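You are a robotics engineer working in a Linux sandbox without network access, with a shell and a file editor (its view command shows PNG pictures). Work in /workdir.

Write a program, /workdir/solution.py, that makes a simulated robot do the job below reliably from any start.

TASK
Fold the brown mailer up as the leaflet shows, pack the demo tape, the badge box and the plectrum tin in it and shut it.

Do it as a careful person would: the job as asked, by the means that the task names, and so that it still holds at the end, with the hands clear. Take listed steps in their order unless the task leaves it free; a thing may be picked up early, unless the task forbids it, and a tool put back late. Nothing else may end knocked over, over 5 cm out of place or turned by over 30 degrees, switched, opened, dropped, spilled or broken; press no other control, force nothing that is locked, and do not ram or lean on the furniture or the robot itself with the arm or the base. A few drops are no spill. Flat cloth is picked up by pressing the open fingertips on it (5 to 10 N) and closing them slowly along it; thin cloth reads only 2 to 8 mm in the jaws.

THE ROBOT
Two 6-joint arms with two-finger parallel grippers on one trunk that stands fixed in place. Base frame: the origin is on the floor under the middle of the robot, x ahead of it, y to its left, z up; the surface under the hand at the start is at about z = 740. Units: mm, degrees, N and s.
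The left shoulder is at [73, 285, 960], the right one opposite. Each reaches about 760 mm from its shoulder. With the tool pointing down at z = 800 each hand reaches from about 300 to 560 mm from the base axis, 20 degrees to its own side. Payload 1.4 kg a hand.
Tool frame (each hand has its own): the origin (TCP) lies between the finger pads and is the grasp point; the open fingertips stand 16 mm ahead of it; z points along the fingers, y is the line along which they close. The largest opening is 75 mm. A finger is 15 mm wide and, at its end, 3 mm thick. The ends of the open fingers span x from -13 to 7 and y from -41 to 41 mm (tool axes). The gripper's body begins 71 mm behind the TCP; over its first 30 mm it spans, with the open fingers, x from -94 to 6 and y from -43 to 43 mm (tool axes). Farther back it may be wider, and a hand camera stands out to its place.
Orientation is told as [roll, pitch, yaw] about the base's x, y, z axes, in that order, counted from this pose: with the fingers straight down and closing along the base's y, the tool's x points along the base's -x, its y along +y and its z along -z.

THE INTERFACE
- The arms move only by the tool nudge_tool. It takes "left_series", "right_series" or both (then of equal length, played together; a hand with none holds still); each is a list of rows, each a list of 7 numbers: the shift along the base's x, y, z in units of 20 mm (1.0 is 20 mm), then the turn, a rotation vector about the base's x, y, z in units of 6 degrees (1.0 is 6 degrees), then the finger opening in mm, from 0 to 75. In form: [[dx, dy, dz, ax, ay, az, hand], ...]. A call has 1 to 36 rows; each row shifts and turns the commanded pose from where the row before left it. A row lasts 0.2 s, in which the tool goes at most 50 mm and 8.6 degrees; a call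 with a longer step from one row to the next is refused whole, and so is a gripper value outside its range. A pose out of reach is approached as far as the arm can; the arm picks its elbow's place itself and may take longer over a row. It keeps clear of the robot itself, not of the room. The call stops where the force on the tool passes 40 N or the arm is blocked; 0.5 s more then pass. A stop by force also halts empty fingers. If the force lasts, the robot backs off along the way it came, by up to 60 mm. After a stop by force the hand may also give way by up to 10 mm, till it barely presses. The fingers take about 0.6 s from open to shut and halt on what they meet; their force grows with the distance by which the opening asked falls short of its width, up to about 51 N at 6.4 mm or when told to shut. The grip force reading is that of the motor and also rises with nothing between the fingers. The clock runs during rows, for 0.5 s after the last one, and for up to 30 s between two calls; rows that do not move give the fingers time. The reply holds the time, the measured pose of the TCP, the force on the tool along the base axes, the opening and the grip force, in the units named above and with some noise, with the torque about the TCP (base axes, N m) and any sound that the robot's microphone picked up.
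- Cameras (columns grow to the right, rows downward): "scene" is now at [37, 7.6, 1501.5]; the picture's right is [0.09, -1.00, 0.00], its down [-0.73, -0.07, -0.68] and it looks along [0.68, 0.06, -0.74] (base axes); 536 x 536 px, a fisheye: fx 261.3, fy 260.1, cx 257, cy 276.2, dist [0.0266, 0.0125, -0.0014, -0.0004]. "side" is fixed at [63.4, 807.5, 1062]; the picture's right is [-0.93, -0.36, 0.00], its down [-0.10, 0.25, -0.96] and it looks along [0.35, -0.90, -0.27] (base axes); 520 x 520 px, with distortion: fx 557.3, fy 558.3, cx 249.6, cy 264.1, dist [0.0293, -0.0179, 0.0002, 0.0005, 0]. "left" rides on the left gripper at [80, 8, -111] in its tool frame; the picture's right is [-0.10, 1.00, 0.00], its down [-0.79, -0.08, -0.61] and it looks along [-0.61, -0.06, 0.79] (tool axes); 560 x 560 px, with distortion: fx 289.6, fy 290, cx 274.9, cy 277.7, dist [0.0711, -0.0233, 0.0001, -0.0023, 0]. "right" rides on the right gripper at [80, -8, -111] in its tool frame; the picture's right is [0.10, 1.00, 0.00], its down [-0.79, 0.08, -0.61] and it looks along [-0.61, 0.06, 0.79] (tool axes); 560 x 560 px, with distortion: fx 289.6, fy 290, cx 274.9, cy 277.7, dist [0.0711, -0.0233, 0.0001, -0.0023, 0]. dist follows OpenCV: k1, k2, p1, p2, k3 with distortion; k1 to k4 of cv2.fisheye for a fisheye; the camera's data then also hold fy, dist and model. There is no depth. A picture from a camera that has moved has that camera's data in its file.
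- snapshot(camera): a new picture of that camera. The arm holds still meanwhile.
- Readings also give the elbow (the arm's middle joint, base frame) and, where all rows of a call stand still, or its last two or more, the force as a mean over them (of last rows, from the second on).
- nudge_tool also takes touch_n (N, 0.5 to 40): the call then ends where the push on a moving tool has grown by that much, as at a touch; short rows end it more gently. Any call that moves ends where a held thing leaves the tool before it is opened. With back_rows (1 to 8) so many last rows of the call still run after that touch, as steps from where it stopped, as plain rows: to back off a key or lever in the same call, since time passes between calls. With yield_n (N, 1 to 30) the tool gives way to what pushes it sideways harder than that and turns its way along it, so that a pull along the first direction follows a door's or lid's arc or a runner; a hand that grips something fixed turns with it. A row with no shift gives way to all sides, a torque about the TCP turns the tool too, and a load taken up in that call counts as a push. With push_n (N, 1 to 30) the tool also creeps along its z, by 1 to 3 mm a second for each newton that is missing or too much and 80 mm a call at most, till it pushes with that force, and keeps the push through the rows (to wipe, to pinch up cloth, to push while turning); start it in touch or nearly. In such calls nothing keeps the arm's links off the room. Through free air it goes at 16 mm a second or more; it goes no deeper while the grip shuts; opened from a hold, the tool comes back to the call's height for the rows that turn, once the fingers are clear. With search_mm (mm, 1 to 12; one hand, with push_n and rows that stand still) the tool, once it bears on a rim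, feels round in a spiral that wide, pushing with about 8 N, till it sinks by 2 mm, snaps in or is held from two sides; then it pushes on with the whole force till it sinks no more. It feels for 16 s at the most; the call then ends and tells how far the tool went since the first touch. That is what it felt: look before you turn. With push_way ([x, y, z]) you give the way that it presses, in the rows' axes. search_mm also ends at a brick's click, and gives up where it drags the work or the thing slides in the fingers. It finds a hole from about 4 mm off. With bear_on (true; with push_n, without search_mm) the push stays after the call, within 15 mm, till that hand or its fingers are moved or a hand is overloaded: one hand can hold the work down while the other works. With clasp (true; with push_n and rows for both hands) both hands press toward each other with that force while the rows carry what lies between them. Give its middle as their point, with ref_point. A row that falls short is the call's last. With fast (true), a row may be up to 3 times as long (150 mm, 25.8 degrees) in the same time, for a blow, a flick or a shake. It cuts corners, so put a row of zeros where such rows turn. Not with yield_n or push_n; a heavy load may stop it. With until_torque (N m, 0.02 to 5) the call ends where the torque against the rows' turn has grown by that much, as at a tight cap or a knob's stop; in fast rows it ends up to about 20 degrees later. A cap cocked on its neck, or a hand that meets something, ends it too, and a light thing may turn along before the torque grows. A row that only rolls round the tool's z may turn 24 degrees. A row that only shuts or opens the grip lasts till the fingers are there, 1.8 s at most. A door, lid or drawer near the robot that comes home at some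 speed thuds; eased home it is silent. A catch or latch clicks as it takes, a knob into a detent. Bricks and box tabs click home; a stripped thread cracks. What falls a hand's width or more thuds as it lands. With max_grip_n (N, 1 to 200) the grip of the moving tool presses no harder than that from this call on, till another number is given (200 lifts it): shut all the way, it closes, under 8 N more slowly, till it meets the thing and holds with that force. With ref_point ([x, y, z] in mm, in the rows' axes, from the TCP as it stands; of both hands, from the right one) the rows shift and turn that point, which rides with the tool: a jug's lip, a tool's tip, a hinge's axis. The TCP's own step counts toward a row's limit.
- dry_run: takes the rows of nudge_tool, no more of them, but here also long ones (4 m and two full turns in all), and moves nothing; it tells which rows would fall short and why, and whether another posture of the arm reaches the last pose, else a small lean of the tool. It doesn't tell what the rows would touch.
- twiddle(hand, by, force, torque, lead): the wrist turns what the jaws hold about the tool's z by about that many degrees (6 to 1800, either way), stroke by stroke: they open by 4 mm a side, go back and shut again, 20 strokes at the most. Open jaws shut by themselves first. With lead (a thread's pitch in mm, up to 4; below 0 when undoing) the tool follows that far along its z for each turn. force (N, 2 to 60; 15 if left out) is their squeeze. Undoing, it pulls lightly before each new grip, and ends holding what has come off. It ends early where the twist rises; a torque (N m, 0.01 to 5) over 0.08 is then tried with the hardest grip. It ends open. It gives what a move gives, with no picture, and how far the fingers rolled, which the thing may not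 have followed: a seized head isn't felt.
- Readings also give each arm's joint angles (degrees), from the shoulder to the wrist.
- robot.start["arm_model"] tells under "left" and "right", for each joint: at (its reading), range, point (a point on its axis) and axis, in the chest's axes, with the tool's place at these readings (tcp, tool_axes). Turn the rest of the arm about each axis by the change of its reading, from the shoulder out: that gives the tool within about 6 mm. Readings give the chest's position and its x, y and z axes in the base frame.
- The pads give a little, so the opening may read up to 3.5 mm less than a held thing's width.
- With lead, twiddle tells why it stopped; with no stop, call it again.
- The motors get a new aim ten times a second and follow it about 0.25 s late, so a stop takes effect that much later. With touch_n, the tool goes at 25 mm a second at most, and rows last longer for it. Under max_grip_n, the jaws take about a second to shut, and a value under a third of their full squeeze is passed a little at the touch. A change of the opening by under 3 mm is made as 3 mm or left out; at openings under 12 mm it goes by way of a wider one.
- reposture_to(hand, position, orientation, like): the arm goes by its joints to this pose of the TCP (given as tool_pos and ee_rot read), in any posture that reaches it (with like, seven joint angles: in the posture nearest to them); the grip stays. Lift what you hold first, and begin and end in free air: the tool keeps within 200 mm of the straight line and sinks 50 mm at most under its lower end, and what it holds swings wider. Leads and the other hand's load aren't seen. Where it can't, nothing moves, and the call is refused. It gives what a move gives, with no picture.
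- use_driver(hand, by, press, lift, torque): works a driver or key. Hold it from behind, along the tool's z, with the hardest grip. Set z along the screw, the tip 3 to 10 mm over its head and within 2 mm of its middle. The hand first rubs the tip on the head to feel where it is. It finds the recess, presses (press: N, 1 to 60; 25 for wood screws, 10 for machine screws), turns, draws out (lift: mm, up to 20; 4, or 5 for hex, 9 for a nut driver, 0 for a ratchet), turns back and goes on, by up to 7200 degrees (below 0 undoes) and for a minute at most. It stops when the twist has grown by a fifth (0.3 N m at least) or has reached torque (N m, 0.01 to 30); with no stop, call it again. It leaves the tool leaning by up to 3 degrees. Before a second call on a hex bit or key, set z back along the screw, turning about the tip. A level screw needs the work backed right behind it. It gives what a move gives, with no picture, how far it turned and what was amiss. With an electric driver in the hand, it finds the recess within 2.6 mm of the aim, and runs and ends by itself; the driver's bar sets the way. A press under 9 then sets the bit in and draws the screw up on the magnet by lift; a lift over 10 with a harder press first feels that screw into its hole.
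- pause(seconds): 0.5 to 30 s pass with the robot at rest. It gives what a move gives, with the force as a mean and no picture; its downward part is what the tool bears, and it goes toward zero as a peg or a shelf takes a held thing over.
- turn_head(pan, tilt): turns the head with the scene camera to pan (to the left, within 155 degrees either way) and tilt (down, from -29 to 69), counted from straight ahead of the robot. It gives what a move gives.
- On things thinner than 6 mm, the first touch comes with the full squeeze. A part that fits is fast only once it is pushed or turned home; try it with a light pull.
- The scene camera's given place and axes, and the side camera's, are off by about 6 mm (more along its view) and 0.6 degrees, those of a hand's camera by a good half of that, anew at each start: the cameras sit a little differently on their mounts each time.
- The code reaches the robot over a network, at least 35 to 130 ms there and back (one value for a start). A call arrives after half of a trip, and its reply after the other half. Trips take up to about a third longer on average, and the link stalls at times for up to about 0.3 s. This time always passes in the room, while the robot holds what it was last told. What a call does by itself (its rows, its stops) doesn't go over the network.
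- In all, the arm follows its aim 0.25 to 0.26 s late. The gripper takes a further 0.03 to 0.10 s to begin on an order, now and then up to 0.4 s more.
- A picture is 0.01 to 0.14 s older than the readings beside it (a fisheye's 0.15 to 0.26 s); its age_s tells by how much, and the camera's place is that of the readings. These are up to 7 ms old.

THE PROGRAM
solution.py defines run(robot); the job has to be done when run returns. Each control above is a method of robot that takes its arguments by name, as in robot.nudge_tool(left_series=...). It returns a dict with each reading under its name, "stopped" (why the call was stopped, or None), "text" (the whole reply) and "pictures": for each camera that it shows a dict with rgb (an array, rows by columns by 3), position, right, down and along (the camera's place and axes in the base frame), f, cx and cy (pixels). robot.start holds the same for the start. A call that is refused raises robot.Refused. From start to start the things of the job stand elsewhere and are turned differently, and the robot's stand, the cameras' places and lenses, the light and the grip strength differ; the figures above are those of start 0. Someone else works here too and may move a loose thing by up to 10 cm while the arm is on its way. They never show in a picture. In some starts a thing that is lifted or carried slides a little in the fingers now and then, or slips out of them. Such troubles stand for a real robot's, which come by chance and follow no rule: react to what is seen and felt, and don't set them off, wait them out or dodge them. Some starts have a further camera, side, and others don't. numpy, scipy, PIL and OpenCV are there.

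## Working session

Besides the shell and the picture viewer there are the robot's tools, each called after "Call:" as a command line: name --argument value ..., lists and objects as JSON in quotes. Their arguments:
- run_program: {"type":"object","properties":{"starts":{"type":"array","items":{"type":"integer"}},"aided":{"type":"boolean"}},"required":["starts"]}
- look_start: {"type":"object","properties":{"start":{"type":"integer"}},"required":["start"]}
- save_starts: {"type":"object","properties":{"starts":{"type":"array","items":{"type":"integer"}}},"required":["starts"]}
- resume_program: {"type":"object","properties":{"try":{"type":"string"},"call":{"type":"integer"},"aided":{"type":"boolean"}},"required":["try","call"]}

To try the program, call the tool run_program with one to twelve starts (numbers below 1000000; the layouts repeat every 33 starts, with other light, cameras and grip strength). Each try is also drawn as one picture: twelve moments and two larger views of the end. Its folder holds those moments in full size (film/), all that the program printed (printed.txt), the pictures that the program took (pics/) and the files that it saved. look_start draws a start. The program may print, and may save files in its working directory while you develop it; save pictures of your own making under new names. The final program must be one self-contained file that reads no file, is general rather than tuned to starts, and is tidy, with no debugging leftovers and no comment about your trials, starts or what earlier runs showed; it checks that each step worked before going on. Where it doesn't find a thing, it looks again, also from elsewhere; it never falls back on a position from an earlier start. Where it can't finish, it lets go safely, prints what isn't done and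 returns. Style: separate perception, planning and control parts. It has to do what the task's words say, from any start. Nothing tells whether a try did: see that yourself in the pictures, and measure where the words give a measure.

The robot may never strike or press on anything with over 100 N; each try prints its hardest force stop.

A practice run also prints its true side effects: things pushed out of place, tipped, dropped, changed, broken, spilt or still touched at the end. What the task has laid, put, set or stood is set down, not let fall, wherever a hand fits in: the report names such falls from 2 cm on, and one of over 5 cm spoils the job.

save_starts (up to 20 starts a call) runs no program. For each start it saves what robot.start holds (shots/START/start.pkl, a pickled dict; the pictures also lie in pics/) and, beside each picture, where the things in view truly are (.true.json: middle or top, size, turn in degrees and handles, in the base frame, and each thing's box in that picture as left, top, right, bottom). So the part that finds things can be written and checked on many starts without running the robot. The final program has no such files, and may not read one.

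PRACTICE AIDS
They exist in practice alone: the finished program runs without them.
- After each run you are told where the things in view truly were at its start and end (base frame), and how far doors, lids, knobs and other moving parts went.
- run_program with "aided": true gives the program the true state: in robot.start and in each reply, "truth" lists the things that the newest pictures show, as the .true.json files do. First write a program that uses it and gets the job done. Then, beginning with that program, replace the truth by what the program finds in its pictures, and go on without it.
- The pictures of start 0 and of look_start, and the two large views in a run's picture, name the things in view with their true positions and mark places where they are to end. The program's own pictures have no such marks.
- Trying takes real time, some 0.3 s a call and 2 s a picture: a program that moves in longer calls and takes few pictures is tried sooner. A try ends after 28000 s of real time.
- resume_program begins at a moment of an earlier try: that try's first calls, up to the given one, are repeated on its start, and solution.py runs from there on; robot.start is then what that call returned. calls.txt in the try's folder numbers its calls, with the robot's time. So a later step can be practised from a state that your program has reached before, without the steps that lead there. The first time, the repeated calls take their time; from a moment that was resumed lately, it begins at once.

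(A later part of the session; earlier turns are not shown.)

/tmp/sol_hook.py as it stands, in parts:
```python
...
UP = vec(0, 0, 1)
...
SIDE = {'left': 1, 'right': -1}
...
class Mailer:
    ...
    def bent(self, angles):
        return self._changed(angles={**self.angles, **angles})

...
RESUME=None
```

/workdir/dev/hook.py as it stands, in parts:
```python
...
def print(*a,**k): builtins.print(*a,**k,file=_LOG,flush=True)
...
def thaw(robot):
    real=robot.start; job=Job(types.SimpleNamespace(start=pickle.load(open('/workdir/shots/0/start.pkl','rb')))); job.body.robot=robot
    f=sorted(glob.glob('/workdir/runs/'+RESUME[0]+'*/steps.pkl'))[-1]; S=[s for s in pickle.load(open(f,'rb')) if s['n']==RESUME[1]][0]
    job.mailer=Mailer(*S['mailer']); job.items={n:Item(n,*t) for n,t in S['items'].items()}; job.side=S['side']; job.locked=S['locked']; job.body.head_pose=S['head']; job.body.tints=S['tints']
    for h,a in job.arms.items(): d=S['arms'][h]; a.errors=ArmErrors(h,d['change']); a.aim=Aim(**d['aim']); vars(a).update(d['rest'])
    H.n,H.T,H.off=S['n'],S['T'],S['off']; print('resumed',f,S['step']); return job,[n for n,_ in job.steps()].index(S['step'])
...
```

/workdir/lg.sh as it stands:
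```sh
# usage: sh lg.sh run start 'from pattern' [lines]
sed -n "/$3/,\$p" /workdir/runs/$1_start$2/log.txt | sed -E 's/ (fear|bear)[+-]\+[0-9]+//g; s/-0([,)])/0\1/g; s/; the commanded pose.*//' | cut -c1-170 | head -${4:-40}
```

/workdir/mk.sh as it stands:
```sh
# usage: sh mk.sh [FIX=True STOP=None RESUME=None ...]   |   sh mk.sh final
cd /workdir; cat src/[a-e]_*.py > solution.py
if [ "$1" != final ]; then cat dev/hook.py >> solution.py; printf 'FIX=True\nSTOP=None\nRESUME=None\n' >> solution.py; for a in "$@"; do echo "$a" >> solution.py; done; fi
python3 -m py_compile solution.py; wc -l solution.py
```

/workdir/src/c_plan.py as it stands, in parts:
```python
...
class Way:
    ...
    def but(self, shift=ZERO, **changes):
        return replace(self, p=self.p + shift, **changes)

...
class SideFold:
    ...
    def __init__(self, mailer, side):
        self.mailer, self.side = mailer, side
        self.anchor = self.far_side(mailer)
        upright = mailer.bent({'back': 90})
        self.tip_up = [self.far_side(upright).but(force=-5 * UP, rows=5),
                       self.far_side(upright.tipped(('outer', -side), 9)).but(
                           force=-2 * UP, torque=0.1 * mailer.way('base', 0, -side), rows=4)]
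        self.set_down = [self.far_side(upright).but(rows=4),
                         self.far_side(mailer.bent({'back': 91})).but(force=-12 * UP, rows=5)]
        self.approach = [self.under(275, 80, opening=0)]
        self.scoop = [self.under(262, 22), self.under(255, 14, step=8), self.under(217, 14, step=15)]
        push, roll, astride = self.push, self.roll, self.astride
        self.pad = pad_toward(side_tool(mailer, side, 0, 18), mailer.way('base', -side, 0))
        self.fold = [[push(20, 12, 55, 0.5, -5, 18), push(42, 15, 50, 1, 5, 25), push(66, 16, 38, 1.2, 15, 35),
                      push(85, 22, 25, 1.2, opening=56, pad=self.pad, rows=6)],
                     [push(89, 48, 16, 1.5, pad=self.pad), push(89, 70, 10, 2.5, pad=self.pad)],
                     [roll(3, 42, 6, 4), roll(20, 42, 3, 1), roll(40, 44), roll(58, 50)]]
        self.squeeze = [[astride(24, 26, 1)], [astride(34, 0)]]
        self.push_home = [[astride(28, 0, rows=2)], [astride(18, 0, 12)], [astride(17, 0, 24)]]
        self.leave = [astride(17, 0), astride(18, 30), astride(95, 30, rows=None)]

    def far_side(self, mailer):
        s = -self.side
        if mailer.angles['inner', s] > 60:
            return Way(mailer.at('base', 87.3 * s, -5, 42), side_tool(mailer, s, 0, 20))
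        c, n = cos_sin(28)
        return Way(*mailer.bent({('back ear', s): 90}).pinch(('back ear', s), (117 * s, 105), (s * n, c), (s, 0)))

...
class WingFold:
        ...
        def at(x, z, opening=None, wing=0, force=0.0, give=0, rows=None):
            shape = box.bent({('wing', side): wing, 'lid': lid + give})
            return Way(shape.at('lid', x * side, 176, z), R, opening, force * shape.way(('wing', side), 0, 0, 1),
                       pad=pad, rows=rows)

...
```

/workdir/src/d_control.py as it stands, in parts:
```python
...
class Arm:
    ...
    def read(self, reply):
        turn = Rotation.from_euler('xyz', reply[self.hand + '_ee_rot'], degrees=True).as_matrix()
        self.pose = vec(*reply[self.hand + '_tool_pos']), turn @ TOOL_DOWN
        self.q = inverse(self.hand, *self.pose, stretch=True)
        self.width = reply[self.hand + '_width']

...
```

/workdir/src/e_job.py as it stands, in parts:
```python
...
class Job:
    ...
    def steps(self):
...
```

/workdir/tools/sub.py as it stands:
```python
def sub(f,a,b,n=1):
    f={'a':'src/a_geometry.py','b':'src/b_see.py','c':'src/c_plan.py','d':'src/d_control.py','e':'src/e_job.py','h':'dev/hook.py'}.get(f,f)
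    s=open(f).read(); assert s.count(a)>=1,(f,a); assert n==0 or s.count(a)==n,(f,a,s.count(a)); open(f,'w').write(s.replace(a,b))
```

```bash
cd /workdir; for s in 31 0 1; do echo "--- $s"; sh lg.sh 077 $s '== .* roll the left' 26; done
```

```text
--- 31
== 226 roll the left wall sim 440 real 805
227 drag r(401,-42,364) F(0,1,1) e(1,-2,5) r(1,0,0) w0.0  
228 pinch l(-1,-60,48) F(0,1,0) e(0,-2,0) r(0,0,0) w49.9  
229 pinch l(-1,-57,49) F(0,0,0) e(0,-1,1) r(0,0,0) w2.5 front=88 outer-=0 @=367,1,-90 
230 track l(-1,-59,49) F(-1,-1,1) e(-1,-2,1) r(0,0,0) w2.5 front=87 back=76 @=382,2,-89 
231 let_go l(-1,-60,107) F(-2,0,-2) e(-1,0,-1) r(0,0,0) w50.2 front=86 back=75 wing-=-1 
232 pose_both l(-239,0,238) F(0,1,-1) e(0,-1,-1) r(0,0,0) w50.2 r(243,-11,235) F(0,-2,0) e(2,-4,-4) r(-1,0,0) w0.0  
235 SURVEY 838/922=0.91 0.2s d (0,0,0) fear+-7  
236 pinch r(88,39,55) F(0,0,1) e(0,-1,0) r(0,0,0) w40.0  
237 pinch r(87,39,55) F(0,0,0) e(0,-1,1) r(0,0,0) w1.9 bear+=90 
238 approach r(94,25,48) F(-1,1,1) e(0,-2,0) r(0,0,1) w1.9 l(-276,-13,79) F(0,0,1) e(0,-2,-1) r(0,0,0) w0.0 back=90 bear+=89 outer+=9 @=383,1,-90 T9 
239 scoop l(-220,-11,12) F(0,0,0) e(-1,-1,-2) r(0,0,0) w0.0  
240 set_down r(88,22,45) F(0,0,10) e(3,-4,-3) r(0,0,0) w2.2 back=92 outer+=1 outer-=9 top-=6 inner-=5 @=385,1,-91 
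242 GLANCE 214/282=0.76 0.1s d (-3,0,0) fear+-7 outer--9  
243 fold l(-84,8,124) F(-1,1,1) e(0,-1,1) r(0,-1,0) w56.4 bear+=85 fear-=90 bear-=90 outer-=90 top-=8 inner-=7 @=390,3,-94 
244 fold l(-48,12,93) F(-2,-1,2) e(-4,1,-4) r(0,0,0) w56.4 top-=61 inner-=13 
245 fold l(-60,15,36) F(-1,0,3) e(-4,5,2) r(1,0,0) w33.2 back=91 top-=65 inner-=87 
246 squeeze l(-80,14,27) F(0,0,2) e(-2,4,3) r(1,1,0) w26.4 outer+=0 top-=66 inner-=97 
247 squeeze l(-89,13,27) F(2,0,-4) e(1,-3,-7) r(-1,0,-1) w8.4 bear+=88 top-=67 inner-=113 @=386,-1,-92 
248 push_home l(-89,13,26) F(0,-2,4) e(1,-4,-2) r(-1,0,-1) w9.0 top-=66 @=386,-1,-91 
249 push_home l(-89,13,22) F(-2,-5,22) e(0,-5,4) r(-1,0,-1) w9.3 top-=68 inner-=112 
250 push_home l(-91,9,16) F(-1,-6,30) e(-1,-8,-1) r(-2,1,-1) w9.3 top-=70 inner-=110 
251 leave l(-82,19,94) F(0,-1,-1) e(-2,-2,-1) r(0,0,0) w30.7 bear+=90 fear-=87 bear-=88 outer-=58 top-=40 inner-=66 @=384,-2,-90 
252 attempt l(-244,-3,237) F(1,0,1) e(-1,2,-1) r(0,0,0) w30.7  
253 let_go r(84,-4,100) F(0,0,0) e(1,0,0) r(0,0,0) w35.0 back=77 bear+=86 inner-=65 
254 pose_both bear-=87 outer-=51 top-=39 
--- 0
== 193 roll the left wall sim 373 real 712
194 pinch r(90,39,52) F(0,-2,1) e(2,-1,-2) r(0,0,0) w40.0  
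195 pinch r(87,39,53) F(0,1,0) e(2,-1,-1) r(0,0,0) w2.0 bear+=90 @=374,1,-92 
196 approach r(94,27,46) F(-1,1,2) e(1,-1,-3) r(0,-1,0) w2.0 l(-276,-6,79) F(0,0,1) e(1,-2,-1) r(0,0,0) w0.0 back=90 outer+=8 @=374,1,-92 T8 
197 scoop l(-219,-5,14) F(-1,1,-1) e(0,-2,0) r(0,0,0) w0.0  
198 set_down r(88,26,44) F(-1,0,7) e(3,-3,-4) r(-1,-1,-1) w2.0 back=91 outer+=1 outer-=10 top-=6 inner-=5 @=374,1,-93 
200 GLANCE 213/273=0.78 0.1s d (0,0,0) fear+-8 outer--10  
201 fold l(-83,14,124) F(-1,1,0) e(1,-4,1) r(0,0,0) w56.0 bear+=88 fear-=90 bear-=90 outer-=90 top-=9 inner-=8 @=377,2,-94 
202 fold l(-47,17,92) F(-2,0,2) e(-2,-1,-4) r(0,1,0) w56.0 top-=61 inner-=13 
203 fold l(-59,19,35) F(-1,1,2) e(-3,1,1) r(1,1,0) w34.0 outer+=0 top-=68 inner-=83 
204 squeeze l(-81,18,27) F(0,-1,4) e(-2,1,3) r(1,1,0) w24.2 outer-=89 top-=70 inner-=95 
205 squeeze l(-88,18,28) F(1,2,-4) e(-1,-4,-6) r(0,0,0) w8.5 bear+=90 outer+=1 outer-=90 top-=68 inner-=112 @=374,1,-93 T1 
206 push_home l(-88,17,26) F(0,-1,1) e(0,-4,-2) r(0,0,0) w9.0 @=374,1,-93 
207 push_home l(-87,16,22) F(-3,-5,23) e(0,-6,4) r(0,0,0) w9.2 top-=69 inner-=111 
208 push_home l(-89,11,16) F(-2,-5,30) e(-1,-10,-1) r(-2,1,-1) w9.0  
209 leave l(-78,27,97) F(0,-1,-1) e(-1,0,2) r(0,0,0) w30.0 bear+=92 fear-=87 bear-=88 outer-=56 top-=40 inner-=66 @=371,0,-91 
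210 attempt l(-241,5,238) F(0,0,0) e(1,0,0) r(0,0,0) w30.0 outer+=0 
211 let_go r(86,-1,99) F(0,1,-1) e(2,-1,-2) r(0,-1,0) w35.0 back=77 bear+=86 inner-=65 
212 pose_both bear-=87 outer-=51 top-=39 
215 SURVEY 778/929=0.84 0.4s d (2,-1,0) back-0 fear+-8 outer--0 top-+24 inner-+60  
216 drag r(400,-34,361) F(-1,1,0) e(1,0,3) r(0,0,0) w35.0  
217 pinch l(2,-59,47) F(0,0,0) e(2,-3,-1) r(0,0,0) w50.0  
218 pinch l(1,-56,47) F(-2,-1,0) e(1,-2,-1) r(0,0,0) w2.5 back=76 @=369,0,-91 
219 track l(1,-58,48) F(-2,-2,0) e(1,-2,0) r(0,0,0) w2.5 front=86 back=75 @=382,2,-90 T1 
220 let_go l(1,-57,107) F(-1,0,0) e(0,-1,-1) r(0,0,0) w49.5 front=84 @=379,2,-90 
224 SURVEY 767/962=0.80 0.2s d (2,0,0) fear+-8 top-+24 inner-+60  
--- 1
== 226 roll the left wall sim 442 real 832
227 drag r(401,-35,361) F(0,-1,-1) e(0,-2,2) r(0,0,0) w0.0  
228 pinch l(1,-59,47) F(-1,0,1) e(1,-2,-1) r(-1,0,0) w49.9  
229 pinch l(1,-57,47) F(0,0,0) e(0,-1,-1) r(0,0,0) w2.5 outer-=0 @=364,0,-91 
230 track l(1,-58,49) F(-1,-2,0) e(0,-4,1) r(-1,0,0) w2.5 front=87 back=76 @=375,1,-90 T1 
231 let_go l(1,-61,106) F(-1,0,-1) e(0,-4,-2) r(-1,0,0) w49.9 front=86 back=75 @=375,1,-90 
235 SURVEY 851/947=0.90 0.2s d (0,0,0)  
236 pinch r(88,38,53) F(0,0,0) e(1,-2,-1) r(0,0,0) w40.0  
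237 pinch r(86,37,53) F(0,0,0) e(0,-3,-1) r(0,0,0) w2.1 bear+=89 @=377,0,-91 
238 approach r(93,23,47) F(0,1,0) e(1,-3,-2) r(0,0,0) w2.1 l(-278,-14,78) F(0,0,1) e(-1,-2,-2) r(0,0,0) w0.0 back=90 outer+=9 @=377,-2,-91 T9 
239 scoop l(-220,-13,13) F(-1,0,-1) e(-1,-2,-1) r(0,0,0) w0.0  
240 set_down r(87,21,44) F(1,-1,9) e(4,-5,-4) r(0,0,0) w2.1 back=91 bear+=88 outer+=1 outer-=9 top-=6 inner-=5 @=378,-2,-92 
242 GLANCE 212/277=0.77 0.1s d (-3,2,0) outer--9  
243 fold l(-83,6,125) F(-2,0,1) e(1,-2,1) r(0,-1,0) w56.2 bear+=84 fear-=90 bear-=90 outer-=90 top-=8 inner-=7 @=384,1,-96 
244 fold l(-45,8,93) F(-2,-2,2) e(-1,-1,-3) r(-1,0,0) w56.2 top-=60 inner-=13 @=385,2,-97 
245 fold l(-58,12,38) F(-1,0,3) e(-2,4,3) r(1,1,0) w35.1 top-=66 inner-=84 @=385,1,-97 
246 squeeze l(-80,10,27) F(0,0,3) e(-1,4,3) r(1,1,0) w25.4 outer+=0 inner-=98 @=385,0,-96 
247 squeeze l(-88,10,27) F(3,0,-4) e(2,-4,-7) r(-1,0,-1) w8.3 bear+=87 outer+=1 inner-=114 @=380,-2,-94 T1 
248 push_home l(-89,9,25) F(0,-1,0) e(2,-5,-3) r(-1,0,-1) w9.0 @=380,-3,-94 
249 push_home l(-90,9,22) F(-3,-6,23) e(1,-5,4) r(-1,0,-1) w9.4 top-=68 inner-=112 
250 push_home l(-91,6,17) F(-3,-7,32) e(-1,-8,0) r(-1,1,-1) w9.4 top-=70 inner-=110 
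251 leave l(-81,18,94) F(-1,0,-1) e(0,-1,-1) r(0,0,0) w30.7 bear+=89 fear-=87 bear-=88 outer-=57 top-=39 inner-=66 @=378,-4,-92 
252 attempt l(-244,-9,234) F(1,0,0) e(-1,2,-4) r(1,0,0) w30.7  
253 let_go r(83,-5,99) F(0,0,0) e(0,-2,-1) r(0,0,0) w35.1 back=78 bear+=86 outer+=0 inner-=65 
254 pose_both bear-=87 outer-=51 
257 SURVEY 723/863=0.84 0.4s d (-1,1,0) back+0 outer--0 top-+1 inner-+16  
```

```bash
cd /workdir; for s in 2 3; do echo "--- $s"; sh lg.sh 077 $s '== .* roll the left' 24; done; for s in 31 0 4 1 2 3; do grep -E 'Starting|GIVING|CRASH|FIX|END' runs/077_start$s/log.txt | cut -c1-150; echo; done
```

```text
--- 2
== 261 roll the left wall sim 498 real 883
262 drag r(401,-17,357) F(0,0,0) e(-1,-4,-2) r(-1,0,0) w0.0  
263 pinch l(0,-59,46) F(0,0,0) e(1,-2,-2) r(1,0,0) w50.0  
264 pinch l(-1,-57,45) F(0,1,0) e(0,-1,-3) r(1,0,0) w2.4 outer-=0 @=365,2,-93 
265 track l(-1,-60,47) F(-1,-2,0) e(0,-2,-1) r(1,0,0) w2.4 front=86 back=77 @=386,0,-90 T1 
266 let_go l(-1,-61,107) F(-1,-1,-1) e(-1,0,-1) r(0,1,0) w50.0 front=85 back=76 @=386,0,-90 
270 SURVEY 834/924=0.90 0.2s d (1,2,0)  
271 pinch r(87,37,50) F(0,0,0) e(1,-4,-4) r(0,0,0) w39.9  
272 pinch r(85,37,51) F(0,0,0) e(0,-3,-3) r(0,0,0) w2.1 bear+=90 @=387,0,-90 
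273 approach r(91,26,44) F(-1,1,0) e(2,-5,-5) r(-1,-1,0) w2.1 l(-281,-10,75) F(1,0,0) e(-1,-3,-5) r(0,1,0) w0.0 back=90 outer+=8 top+=0 @=384,-3,-91 T8 
274 scoop l(-221,-8,13) F(-1,0,-1) e(0,-2,-1) r(0,0,0) w0.0  
275 set_down r(87,24,42) F(2,-1,10) e(4,-7,-6) r(-1,0,-1) w2.1 back=91 outer+=0 outer-=10 top-=5 inner-=4 @=384,-2,-91 
277 GLANCE 239/308=0.78 0.1s d (0,2,0) outer--10  
278 fold l(-87,18,121) F(-1,0,0) e(1,-3,-2) r(-1,1,0) w56.0 fear-=90 bear-=90 outer-=90 top-=8 inner-=7 
279 fold l(-52,21,92) F(-2,0,2) e(-4,0,-4) r(0,1,1) w56.0 top-=61 inner-=13 
280 fold l(-61,21,34) F(0,0,2) e(-2,-1,0) r(0,1,0) w33.9 top-=98 inner-=53 
281 squeeze l(-81,22,29) F(-1,-1,5) e(0,1,5) r(1,1,0) w26.2 inner-=63 
282 squeeze l(-90,22,32) F(1,3,-2) e(1,1,-2) r(0,0,0) w8.4 top-=69 inner-=111 @=384,-3,-91 
283 push_home l(-90,21,31) F(0,-2,5) e(0,0,3) r(0,0,0) w9.1  
284 push_home l(-89,20,21) F(0,-5,19) e(2,-2,3) r(0,0,0) w9.4 top-=81 inner-=100 heard: click, click
285 push_home l(-90,12,12) F(1,-3,26) e(1,-9,-5) r(-2,1,0) w9.4 top-=88 inner-=93 
286 leave l(-83,22,93) F(0,1,-2) e(-3,1,-2) r(0,1,0) w29.7 top-=89 inner-=91 
287 attempt l(-242,-4,236) F(0,1,0) e(2,1,-3) r(0,1,0) w29.7 front=88 
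288 let_go r(85,1,100) F(-1,2,0) e(3,0,0) r(0,0,0) w35.0 bear+=85 
--- 3
== 217 roll the left wall sim 422 real 802
218 drag r(406,-6,362) F(-1,0,0) e(1,0,4) r(0,0,0) w0.0  
219 pinch l(2,-58,49) F(1,0,1) e(0,-1,1) r(0,1,0) w49.9  
220 pinch l(0,-57,49) F(0,0,0) e(-1,0,1) r(0,1,0) w2.6 back=76 outer-=0 @=365,0,-94 
221 track l(0,-59,49) F(-2,-1,0) e(0,-2,1) r(-1,1,0) w2.6 front=87 back=75 @=385,-4,-91 
222 let_go l(0,-60,107) F(0,0,-1) e(0,0,0) r(0,0,0) w49.9  
223 pose_both l(-240,-10,238) F(-1,1,1) e(1,-3,-1) r(-1,0,0) w49.9 r(242,0,234) F(0,-1,0) e(2,-1,-4) r(-1,0,0) w0.0  
226 SURVEY 817/912=0.90 0.2s d (1,1,1)  
227 pinch r(88,43,55) F(0,1,0) e(2,0,0) r(0,0,0) w40.0  
228 pinch r(86,42,54) F(1,-2,-1) e(1,0,0) r(0,0,0) w1.9 bear+=90 @=386,-5,-91 
229 approach r(94,26,47) F(0,0,2) e(2,-1,-1) r(0,0,0) w1.9 l(-278,-11,80) F(0,0,1) e(0,0,0) r(0,0,0) w0.0 back=90 bear+=89 outer+=9 @=387,-6,-91 T9 
230 scoop l(-219,-11,13) F(-1,1,-1) e(0,0,-1) r(-1,0,0) w0.0  
231 set_down r(87,23,45) F(-1,1,10) e(2,-3,-3) r(-1,0,0) w1.9 back=92 bear+=90 outer+=1 outer-=10 top-=6 inner-=5 @=388,-5,-91 
233 GLANCE 233/285=0.82 0.1s d (-4,0,0) outer--10  
234 fold l(-85,11,124) F(-1,1,0) e(0,-1,1) r(-1,-1,-1) w56.3 bear+=88 fear-=90 bear-=90 outer-=90 top-=7 inner-=6 wing-=-1 @=390,-4,-93 T1 
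235 fold l(-51,14,93) F(-2,-1,1) e(-5,0,-4) r(-1,0,0) w56.0 top-=58 inner-=13 @=390,-4,-93 
236 fold l(-54,47,75) F(-3,-3,13) e(5,36,41) r(9,-3,3) w34.9 outer+=0 top-=69 inner-=24 @=391,-5,-94 
237 squeeze l(-75,52,74) F(-4,-2,14) e(5,43,50) r(11,-4,4) w26.2 bear+=87 inner-=23 @=392,-6,-94 
238 squeeze l(-76,56,78) F(0,4,4) e(16,41,44) r(10,-5,3) w0.0 lid=-47 fear+=87 bear+=89 top-=66 inner-=14 @=389,-9,-92 
239 push_home l(-76,57,77) F(-1,-2,11) e(16,42,49) r(10,-6,3) w0.0 top-=67 inner-=15 @=388,-9,-92 
240 push_home l(-79,57,68) F(-3,-8,24) e(13,41,50) r(11,-4,3) w0.0 top-=69 inner-=16 
241 push_home l(-81,55,64) F(-3,-9,31) e(11,40,47) r(11,-3,3) w0.0 top-=70 
242 leave l(-83,63,101) F(0,2,-2) e(0,8,6) r(2,-1,1) w30.1 lid=-50 bear+=102 bear-=89 outer-=76 top-=55 inner-=15 wing-=-2 @=368,-20,-79 
243 attempt l(-251,70,237) F(1,1,0) e(-1,1,-2) r(0,0,-1) w30.1 bear+=103 fear-=87 bear-=88 @=366,-22,-78 
GIVING UP roll the left wall it did not work in 3 attempts
END front=87 back=77 lid=-50 fear+=88 bear+=86 wing+=-1 fear-=83 bear-=87 outer-=46 top-=39 inner-=65 wing-=-1 @=369,-17,-81 dem=492,470,775,-44 bad=3

GIVING UP roll the left wall it did not work in 3 attempts
END front=87 back=77 lid=-50 fear+=87 bear+=86 wing+=-1 fear-=84 bear-=87 outer-=46 top-=39 inner-=65 wing-=-1 @=369,-9,-82 dem=330,468,775,-45 bad=33

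Starting over: stopped in row 2 (right hand): the force on the tool passed its limit at 40 N (the readings are from after the stop); the commanded pos
GIVING UP fold the right wing it did not work in 3 attempts
END front=90 back=89 lid=1 fear+=90 bear+=90 outer+=90 top+=89 inner+=90 wing+=75 fear-=90 bear-=90 outer-=90 top-=85 inner-=95 wing-=77 @=429,12,-87 

GIVING UP roll the left wall it did not work in 3 attempts
END front=90 back=78 lid=-50 fear+=88 bear+=86 fear-=87 bear-=84 outer-=29 top-=38 inner-=64 wing-=-1 @=374,-2,-90 dem=450,468,775,-65 bad=330,-470,74

Starting over: stopped in row 10 (left hand): the held thing left the tool; the commanded pose is now the measured one.
Starting over: the right hand has no hold of the badge box.
FIX
GIVING UP fold the right wing it did not work in 3 attempts
END front=90 back=89 lid=-11 fear+=90 bear+=90 outer+=90 top+=90 inner+=90 wing+=77 fear-=90 bear-=90 outer-=90 top-=87 inner-=93 wing-=80 @=438,13,-8

Starting over: the right hand has no hold of the badge box.
Starting over: stopped in row 7 (right hand): the held thing left the tool; the commanded pose is now the measured one.
GIVING UP fold the left wing it did not work in 3 attempts
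END front=90 back=88 lid=-17 fear+=90 bear+=90 outer+=90 top+=84 inner+=95 wing+=-1 fear-=90 bear-=90 outer-=90 top-=86 inner-=94 wing-=76 @=436,-15,-
```

```bash
cd /workdir; cat > tools/rolls.py <<'E'
import glob,re,sys
for f in sorted(glob.glob('runs/0[5-9]*/log.txt')):
    st={}; out=None; step=''
    for l in open(f):
        if l.startswith('=='): step=l
        if re.match(r'\d+ (SURVEY|GLANCE)',l): continue
        for k,v in re.findall(r'([a-z]+[+-]?)=(-?[\d.]+)',l): st[k]=v
        m=re.match(r'(\d+) (\w+) ',l)
        if not m or 'roll' not in step: continue
        s='-' if 'left' in step else '+'
        if m[2]=='set_down': out=[f.split('/')[1],s,m[1],'hold',re.search(r'\(.*?\) F\(.*?\)',l)[0],'back',st.get('back')]; k2=0
        elif out and m[2]=='fold':
            k2+=1
            if k2==3: out+=['| roll',re.search(r'\(.*?\)',l)[0],'b',st.get('back'),'f',st.get('front'),'top',st.get('top'+s),'in',st.get('inner'+s)]
        elif out and m[2]=='leave': print(*out,'| outer',st.get('outer'+s),'f',st.get('front')); out=None
E
python3 tools/rolls.py
```

```text
070_start13 - 236 hold (86,21,40) F(0,0,11) back 91 | roll (-56,24,40) b 91 f 85 top 66 in 80 | outer 90 f 85
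070_start13 + 258 hold (-89,-11,42) F(-1,0,11) back 91 | roll (58,20,31) b 91 f 88 top 99 in 53 | outer 90 f 88
073_start0 - 214 hold (88,26,44) F(-1,-0,10) back 91 | roll (-58,21,37) b 91 f 86 top 66 in 83 | outer 58 f 86
073_start0 - 236 hold (89,25,43) F(-0,1,9) back 91 | roll (-53,52,76) b 91 f 85 top 43 in 75 | outer 43 f 85
073_start0 - 267 hold (88,25,43) F(-1,-1,10) back 91 | roll (-57,49,74) b 91 f 86 top 43 in 77 | outer 40 f 86
073_start1 - 281 hold (87,24,46) F(-1,1,10) back 91 | roll (-57,13,42) b 91 f 81 top 64 in 82 | outer 51 f 81
073_start4 - 230 hold (88,22,46) F(1,-1,10) back 91 | roll (-58,18,36) b 91 f 85 top 66 in 84 | outer 58 f 85
073_start4 - 252 hold (88,22,44) F(-1,1,10) back 91 | roll (-58,53,74) b 92 f 85 top 45 in 74 | outer 45 f 85
073_start4 - 283 hold (87,22,46) F(0,1,11) back 91 | roll (-68,45,68) b 91 f 85 top 49 in 71 | outer 41 f 85
074_start0 - 214 hold (88,26,44) F(-0,-1,11) back 91.5 | roll (-58,22,38) b 91.1 f 85.3 top 65 in 84 | outer 90 f 87.8
075_start1 - 281 hold (87,23,46) F(-0,1,9) back 91.3 | roll (-59,13,44) b 91.2 f 81.2 top 62 in 84 | outer 90 f 83.7
077_start0 - 198 hold (88,26,44) F(-1,0,7) back 91 | roll (-59,19,35) b 91 f 88 top 68 in 83 | outer 56 f 88
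077_start0 - 229 hold (88,24,45) F(0,-1,12) back 92 | roll (-50,53,77) b 92 f 84 top 45 in 73 | outer 49 f 84
077_start0 - 260 hold (88,26,45) F(0,-1,11) back 91 | roll (-52,51,76) b 91 f 87 top 45 in 74 | outer 46 f 87
077_start1 - 240 hold (87,21,44) F(1,-1,9) back 91 | roll (-58,12,38) b 91 f 86 top 66 in 84 | outer 57 f 86
077_start1 - 262 hold (87,20,45) F(-0,-0,9) back 91 | roll (-55,49,77) b 91 f 86 top 44 in 74 | outer 41 f 86
077_start1 - 293 hold (86,22,44) F(-1,1,10) back 90 | roll (-66,40,70) b 91 f 88 top 48 in 73 | outer 16 f 88
077_start2 - 275 hold (87,24,42) F(2,-1,10) back 91 | roll (-61,21,34) b 91 f 85 top 98 in 53 | outer 90 f 85
077_start2 + 297 hold (-89,-10,37) F(1,-2,10) back 91 | roll (56,22,34) b 91 f 88 top 99 in 50 | outer 90 f 88
077_start3 - 231 hold (87,23,45) F(-1,1,10) back 92 | roll (-54,47,75) b 92 f 87 top 69 in 24 | outer 76 f 87
077_start3 - 262 hold (89,22,44) F(-2,2,7) back 91 | roll (-59,14,36) b 91 f 86 top 98 in 51 | outer 90 f 86
077_start3 + 284 hold (-89,-8,40) F(0,1,10) back 91 | roll (56,22,34) b 91 f 88 top 98 in 49 | outer 90 f 88
077_start31 - 240 hold (88,22,45) F(-0,0,10) back 92 | roll (-60,15,36) b 91 f 86 top 65 in 87 | outer 58 f 86
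077_start31 - 262 hold (87,22,45) F(-0,-0,10) back 91 | roll (-54,50,77) b 91 f 86 top 45 in 74 | outer 47 f 86
077_start31 - 284 hold (88,21,45) F(-1,1,9) back 91 | roll (-54,51,77) b 91 f 86 top 45 in 74 | outer 46 f 86
077_start4 - 242 hold (87,20,49) F(-0,0,11) back 91 | roll (-58,16,36) b 91 f 87 top 98 in 51 | outer 90 f 87
077_start4 + 264 hold (-87,-8,39) F(-1,-2,9) back 91 | roll (58,21,39) b 90 f 88 top 98 in 49 | outer 90 f 88
```

```bash
cd /workdir; cat tools/sub.py; python3 - <<'E'
exec(open('tools/sub.py').read())
sub('c',"""                         self.far_side(mailer.bent({'back': 91})).but(force=-12 * UP, rows=5)]""",
"""                         self.far_side(upright).but(force=-12 * UP, at=mailer.at('base', -87 * side, 52), rows=5)]""")
sub('c',"upright = mailer.bent({'back': 90})","upright = mailer.bent({'back': 88})")
sub('h',"""f=sorted(glob.glob('/workdir/runs/'+RESUME[0]+'*/steps.pkl'))[-1]; S=[s for s in pickle.load(open(f,'rb')) if s['n']==RESUME[1]][0]""",
"""f,S=min(((f,s) for f in sorted(glob.glob('/workdir/runs/'+RESUME+'*/steps.pkl')) for s in pickle.load(open(f,'rb'))),key=lambda k:abs(k[1]['clock']-real['clock'])+sum(np.linalg.norm(k[1]['arms'][h]['rest']['pose'][0]-real[h+'_tool_pos']) for h in SIDE))""")
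E
sh mk.sh FINE=True "RESUME='077'" "STOP='roll the right wall'" "Job.achieve.__defaults__=(1,)"; for s in 31 0 1; do grep '^==' runs/077_start$s/log.txt | tail -1; done
```

```text
def sub(f,a,b,n=1):
    f={'a':'src/a_geometry.py','b':'src/b_see.py','c':'src/c_plan.py','d':'src/d_control.py','e':'src/e_job.py','h':'dev/hook.py'}.get(f,f)
    s=open(f).read(); assert s.count(a)>=1,(f,a); assert n==0 or s.count(a)==n,(f,a,s.count(a)); open(f,'w').write(s.replace(a,b))
2289 solution.py
== 226 roll the left wall sim 440 real 805
== 193 roll the left wall sim 373 real 712
== 226 roll the left wall sim 442 real 832
```

Call:
resume_program --try "077_start31" --call 225 --aided true

```text
start 31: the program ran to its end; ended at 502 s after 33 calls; force stops 0; side effects: none; picture: runs/078_start31/film.png
truly, at the start (base frame, mm): brown mailer middle [425.0, -23.0, 741.0], turned -86.0 degrees; demo tape middle [535.0, 317.0, 775.0], turned -55.0 degrees; brown mailer inside top [429.0, -23.0, 743.0], turned -86.0 degrees; badge box middle [358.0, -341.0, 749.0], turned 90.0 degrees; plectrum tin middle [563.0, -209.0, 748.0], turned 96.0 degrees; brown mailer left front ear middle [326.0, 82.0, 741.0], turned to -0.0 degrees (shut 90.0, open 0.0); brown mailer left outer wall middle [416.0, 104.0, 741.0], turned to -0.0 degrees (shut 90.0, open 0.0); brown mailer left wall top middle [413.0, 144.0, 741.0], turned to 0.0 degrees (shut 90.0, open 0.0); brown mailer front wall middle [333.0, -30.0, 741.0], turned to -0.0 degrees (shut 90.0, open 0.0); brown mailer left inner wall middle [410.0, 183.0, 741.0], turned to 0.0 degrees (shut 90.0, open 0.0); brown mailer right front ear middle [342.0, -142.0, 741.0], turned to -0.0 degrees (shut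 90.0, open 0.0); brown mailer right inner wall middle [441.0, -229.0, 741.0], turned to 0.0 degrees (shut 90.0, open 0.0); brown mailer right wall top middle [438.0, -190.0, 741.0], turned to 0.0 degrees (shut 90.0, open 0.0); brown mailer right outer wall middle [435.0, -150.0, 741.0], turned to -0.0 degrees (shut 90.0, open 0.0); brown mailer left back ear middle [508.0, 96.0, 741.0], turned to 0.0 degrees (shut 90.0, open 0.0); brown mailer back wall middle [518.0, -16.0, 741.0], turned to -0.0 degrees (shut 90.0, open 0.0)
truly, at the end (base frame, mm): brown mailer middle [387.0, 2.0, 741.0], turned -91.0 degrees; demo tape middle [492.0, 470.0, 775.0], turned -44.0 degrees; brown mailer inside top [391.0, 2.0, 743.0], turned -91.0 degrees; badge box middle [371.0, -470.0, 749.0], turned -180.0 degrees; plectrum tin middle [534.0, -472.0, 748.0], turned 0.0 degrees; brown mailer right inner wall middle [382.0, -205.0, 742.0], turned to 0.3 degrees (shut 90.0, open 0.0); brown mailer right lid wing middle [485.0, -107.0, 850.0], turned to -0.6 degrees (shut 90.0, open 0.0); brown mailer left lid wing middle [490.0, 106.0, 850.0], turned to -1.4 degrees (shut 90.0, open 0.0); brown mailer left wall top middle [389.0, 89.0, 815.0], turned to 90.0 degrees (shut 90.0, open 0.0); brown mailer right wall top middle [383.0, -166.0, 742.0], turned to -0.5 degrees (shut 90.0, open 0.0)
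truly, parts that move: brown mailer left front ear turns from 90 (shut) to 0 (open) degrees: -0 at the start, -68.8 to 151.3 on the way, 89.5 at the end; brown mailer left outer wall turns from 90 (shut) to 0 (open) degrees: -0 at the start, -4.4 to 90.3 on the way, 89.6 at the end; brown mailer left wall top turns from 90 (shut) to 0 (open) degrees: 0 at the start, -0.6 to 98.5 on the way, 90 at the end; brown mailer front wall turns from 90 (shut) to 0 (open) degrees: -0 at the start, -0 to 158.5 on the way, 88.1 at the end; brown mailer left inner wall turns from 90 (shut) to 0 (open) degrees: 0 at the start, -0.1 to 109.3 on the way, 89.5 at the end; brown mailer right front ear turns from 90 (shut) to 0 (open) degrees: -0 at the start, -68.8 to 153.8 on the way, 87.8 at the end; brown mailer right inner wall turns from 90 (shut) to 0 (open) degrees: 0 at the start, 0 to 1 on the way, 0.3 at the end; brown mailer right wall top turns from 90 (shut) to 0 (open) degrees: 0 at the start, -0.6 to 0.9 on the way, -0.5 at the end
```

```bash
cd /workdir; sh lg.sh 078 31 'resumed' 40
```

```text
resumed /workdir/runs/077_start31/steps.pkl roll the left wall
== 226 roll the left wall sim 0 real 680
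227 drag r(403,-41,364) F(1,1,1) e(2,-1,5) r(1,-1,0) w0.0 front=88.7 back=77.3 lid=-47 fear+=88 bear+=86 wing+=-1 fear-=87 bear-=87 outer-=1 wing-=-2 @=369,1,-90 dem=492,
228 pinch l(0,-59,48) F(0,0,0) e(0,-2,0) r(0,0,0) w49.9  
229 pinch l(0,-57,47) F(0,0,1) e(0,-1,-1) r(0,0,0) w2.5 front=88.0 back=76.6 outer-=0 @=367,2,-90 
230 track l(0,-58,49) F(-2,-1,1) e(-1,-2,1) r(0,0,0) w2.5 front=86.6 back=75.2 @=381,2,-90 T1 
231 let_go l(0,-59,107) F(1,0,-1) e(-1,0,-1) r(-1,0,0) w49.9 front=86.3 back=74.7 @=381,2,-90 
232 pose_both l(-239,-4,238) F(-1,1,-1) e(0,-2,-1) r(0,0,0) w49.9 r(244,-5,235) F(0,-1,0) e(2,-3,-3) r(0,0,0) w0.0  
235 SURVEY 817/924=0.88 0.2s d (0,1,0) fear+-7  
236 pinch r(87,39,56) F(0,0,1) e(0,-3,1) r(0,0,0) w40.0  
237 pinch r(88,39,56) F(1,-1,1) e(0,-2,1) r(0,0,0) w1.9 back=74.6 bear+=90 @=381,3,-90 
238 approach r(96,26,50) F(-1,1,2) e(1,-2,0) r(0,0,1) w1.9 l(-274,-16,79) F(0,1,1) e(0,-1,-1) r(0,0,0) w0.0 back=87.3 bear+=88 outer+=9 @=384,3,-91 T9 
239 scoop l(-218,-14,13) F(-1,0,-1) e(-2,0,-1) r(0,0,0) w0.0  
240 set_down r(89,23,48) F(0,-2,11) e(1,-4,-2) r(-1,0,0) w1.9 back=88.0 outer+=1 outer-=10 top-=6 inner-=5 @=385,3,-91 
242 GLANCE 221/287=0.77 0.1s d (-3,0,0) fear+-7 outer--10  
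243 fold l(-84,12,124) F(-2,2,0) e(0,-2,0) r(0,-1,0) w56.4 back=88.9 bear+=87 fear-=90 bear-=90 outer-=90 top-=8 inner-=7 wing-=-1 @=388,4,-93 T1 
244 fold l(-49,17,94) F(-2,-1,2) e(-4,2,-3) r(0,0,0) w56.4 back=88.0 top-=59 inner-=13 @=388,4,-93 
245 fold l(-59,16,36) F(-1,0,3) e(-3,1,2) r(0,1,0) w35.0 back=88.1 top-=98 inner-=50 
246 squeeze l(-81,16,29) F(-2,-3,5) e(-2,3,5) r(1,1,0) w25.7 inner-=63 
247 squeeze l(-88,17,31) F(3,1,-2) e(0,0,-3) r(0,0,0) w8.4 back=87.8 bear+=89 outer+=0 top-=71 inner-=109 @=387,2,-91 
248 push_home l(-88,17,30) F(1,-2,5) e(0,-1,2) r(0,0,0) w9.0 back=87.7 
249 push_home l(-88,16,22) F(-1,-3,18) e(0,-1,4) r(0,0,0) w9.3 top-=86 inner-=94 heard: click, click
250 push_home l(-91,12,15) F(0,-3,26) e(-2,-5,-2) r(-1,1,0) w9.3 top-=90 inner-=90 
251 leave l(-79,18,95) F(0,0,-1) e(-2,0,0) r(0,0,0) w29.4 back=87.8 inner-=89 
252 attempt l(-240,-11,237) F(0,-1,2) e(-1,1,-2) r(0,0,0) w29.4 front=88.1 inner-=90 
253 let_go r(88,-1,104) F(0,1,-2) e(1,0,0) r(0,0,0) w35.0 bear+=86 
257 SURVEY 820/880=0.93 0.4s d (0,0,0) back-0 fear+-6 outer-+1 top-+1 inner-+0  
== 257 roll the right wall sim 499 real 802
258 pose_both l(-399,-65,364) F(0,0,0) e(-2,-1,5) r(1,0,0) w29.4 r(404,-53,365) F(0,1,1) e(2,-2,7) r(1,-1,0) w35.0  
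END front=88.1 back=87.8 lid=-47 fear+=88 bear+=86 wing+=-1 fear-=90 bear-=90 outer-=90 top-=90 inner-=90 wing-=-1 @=387,2,-91 dem=492,470,775,-44 bad=371,-470,749,-180 p
```

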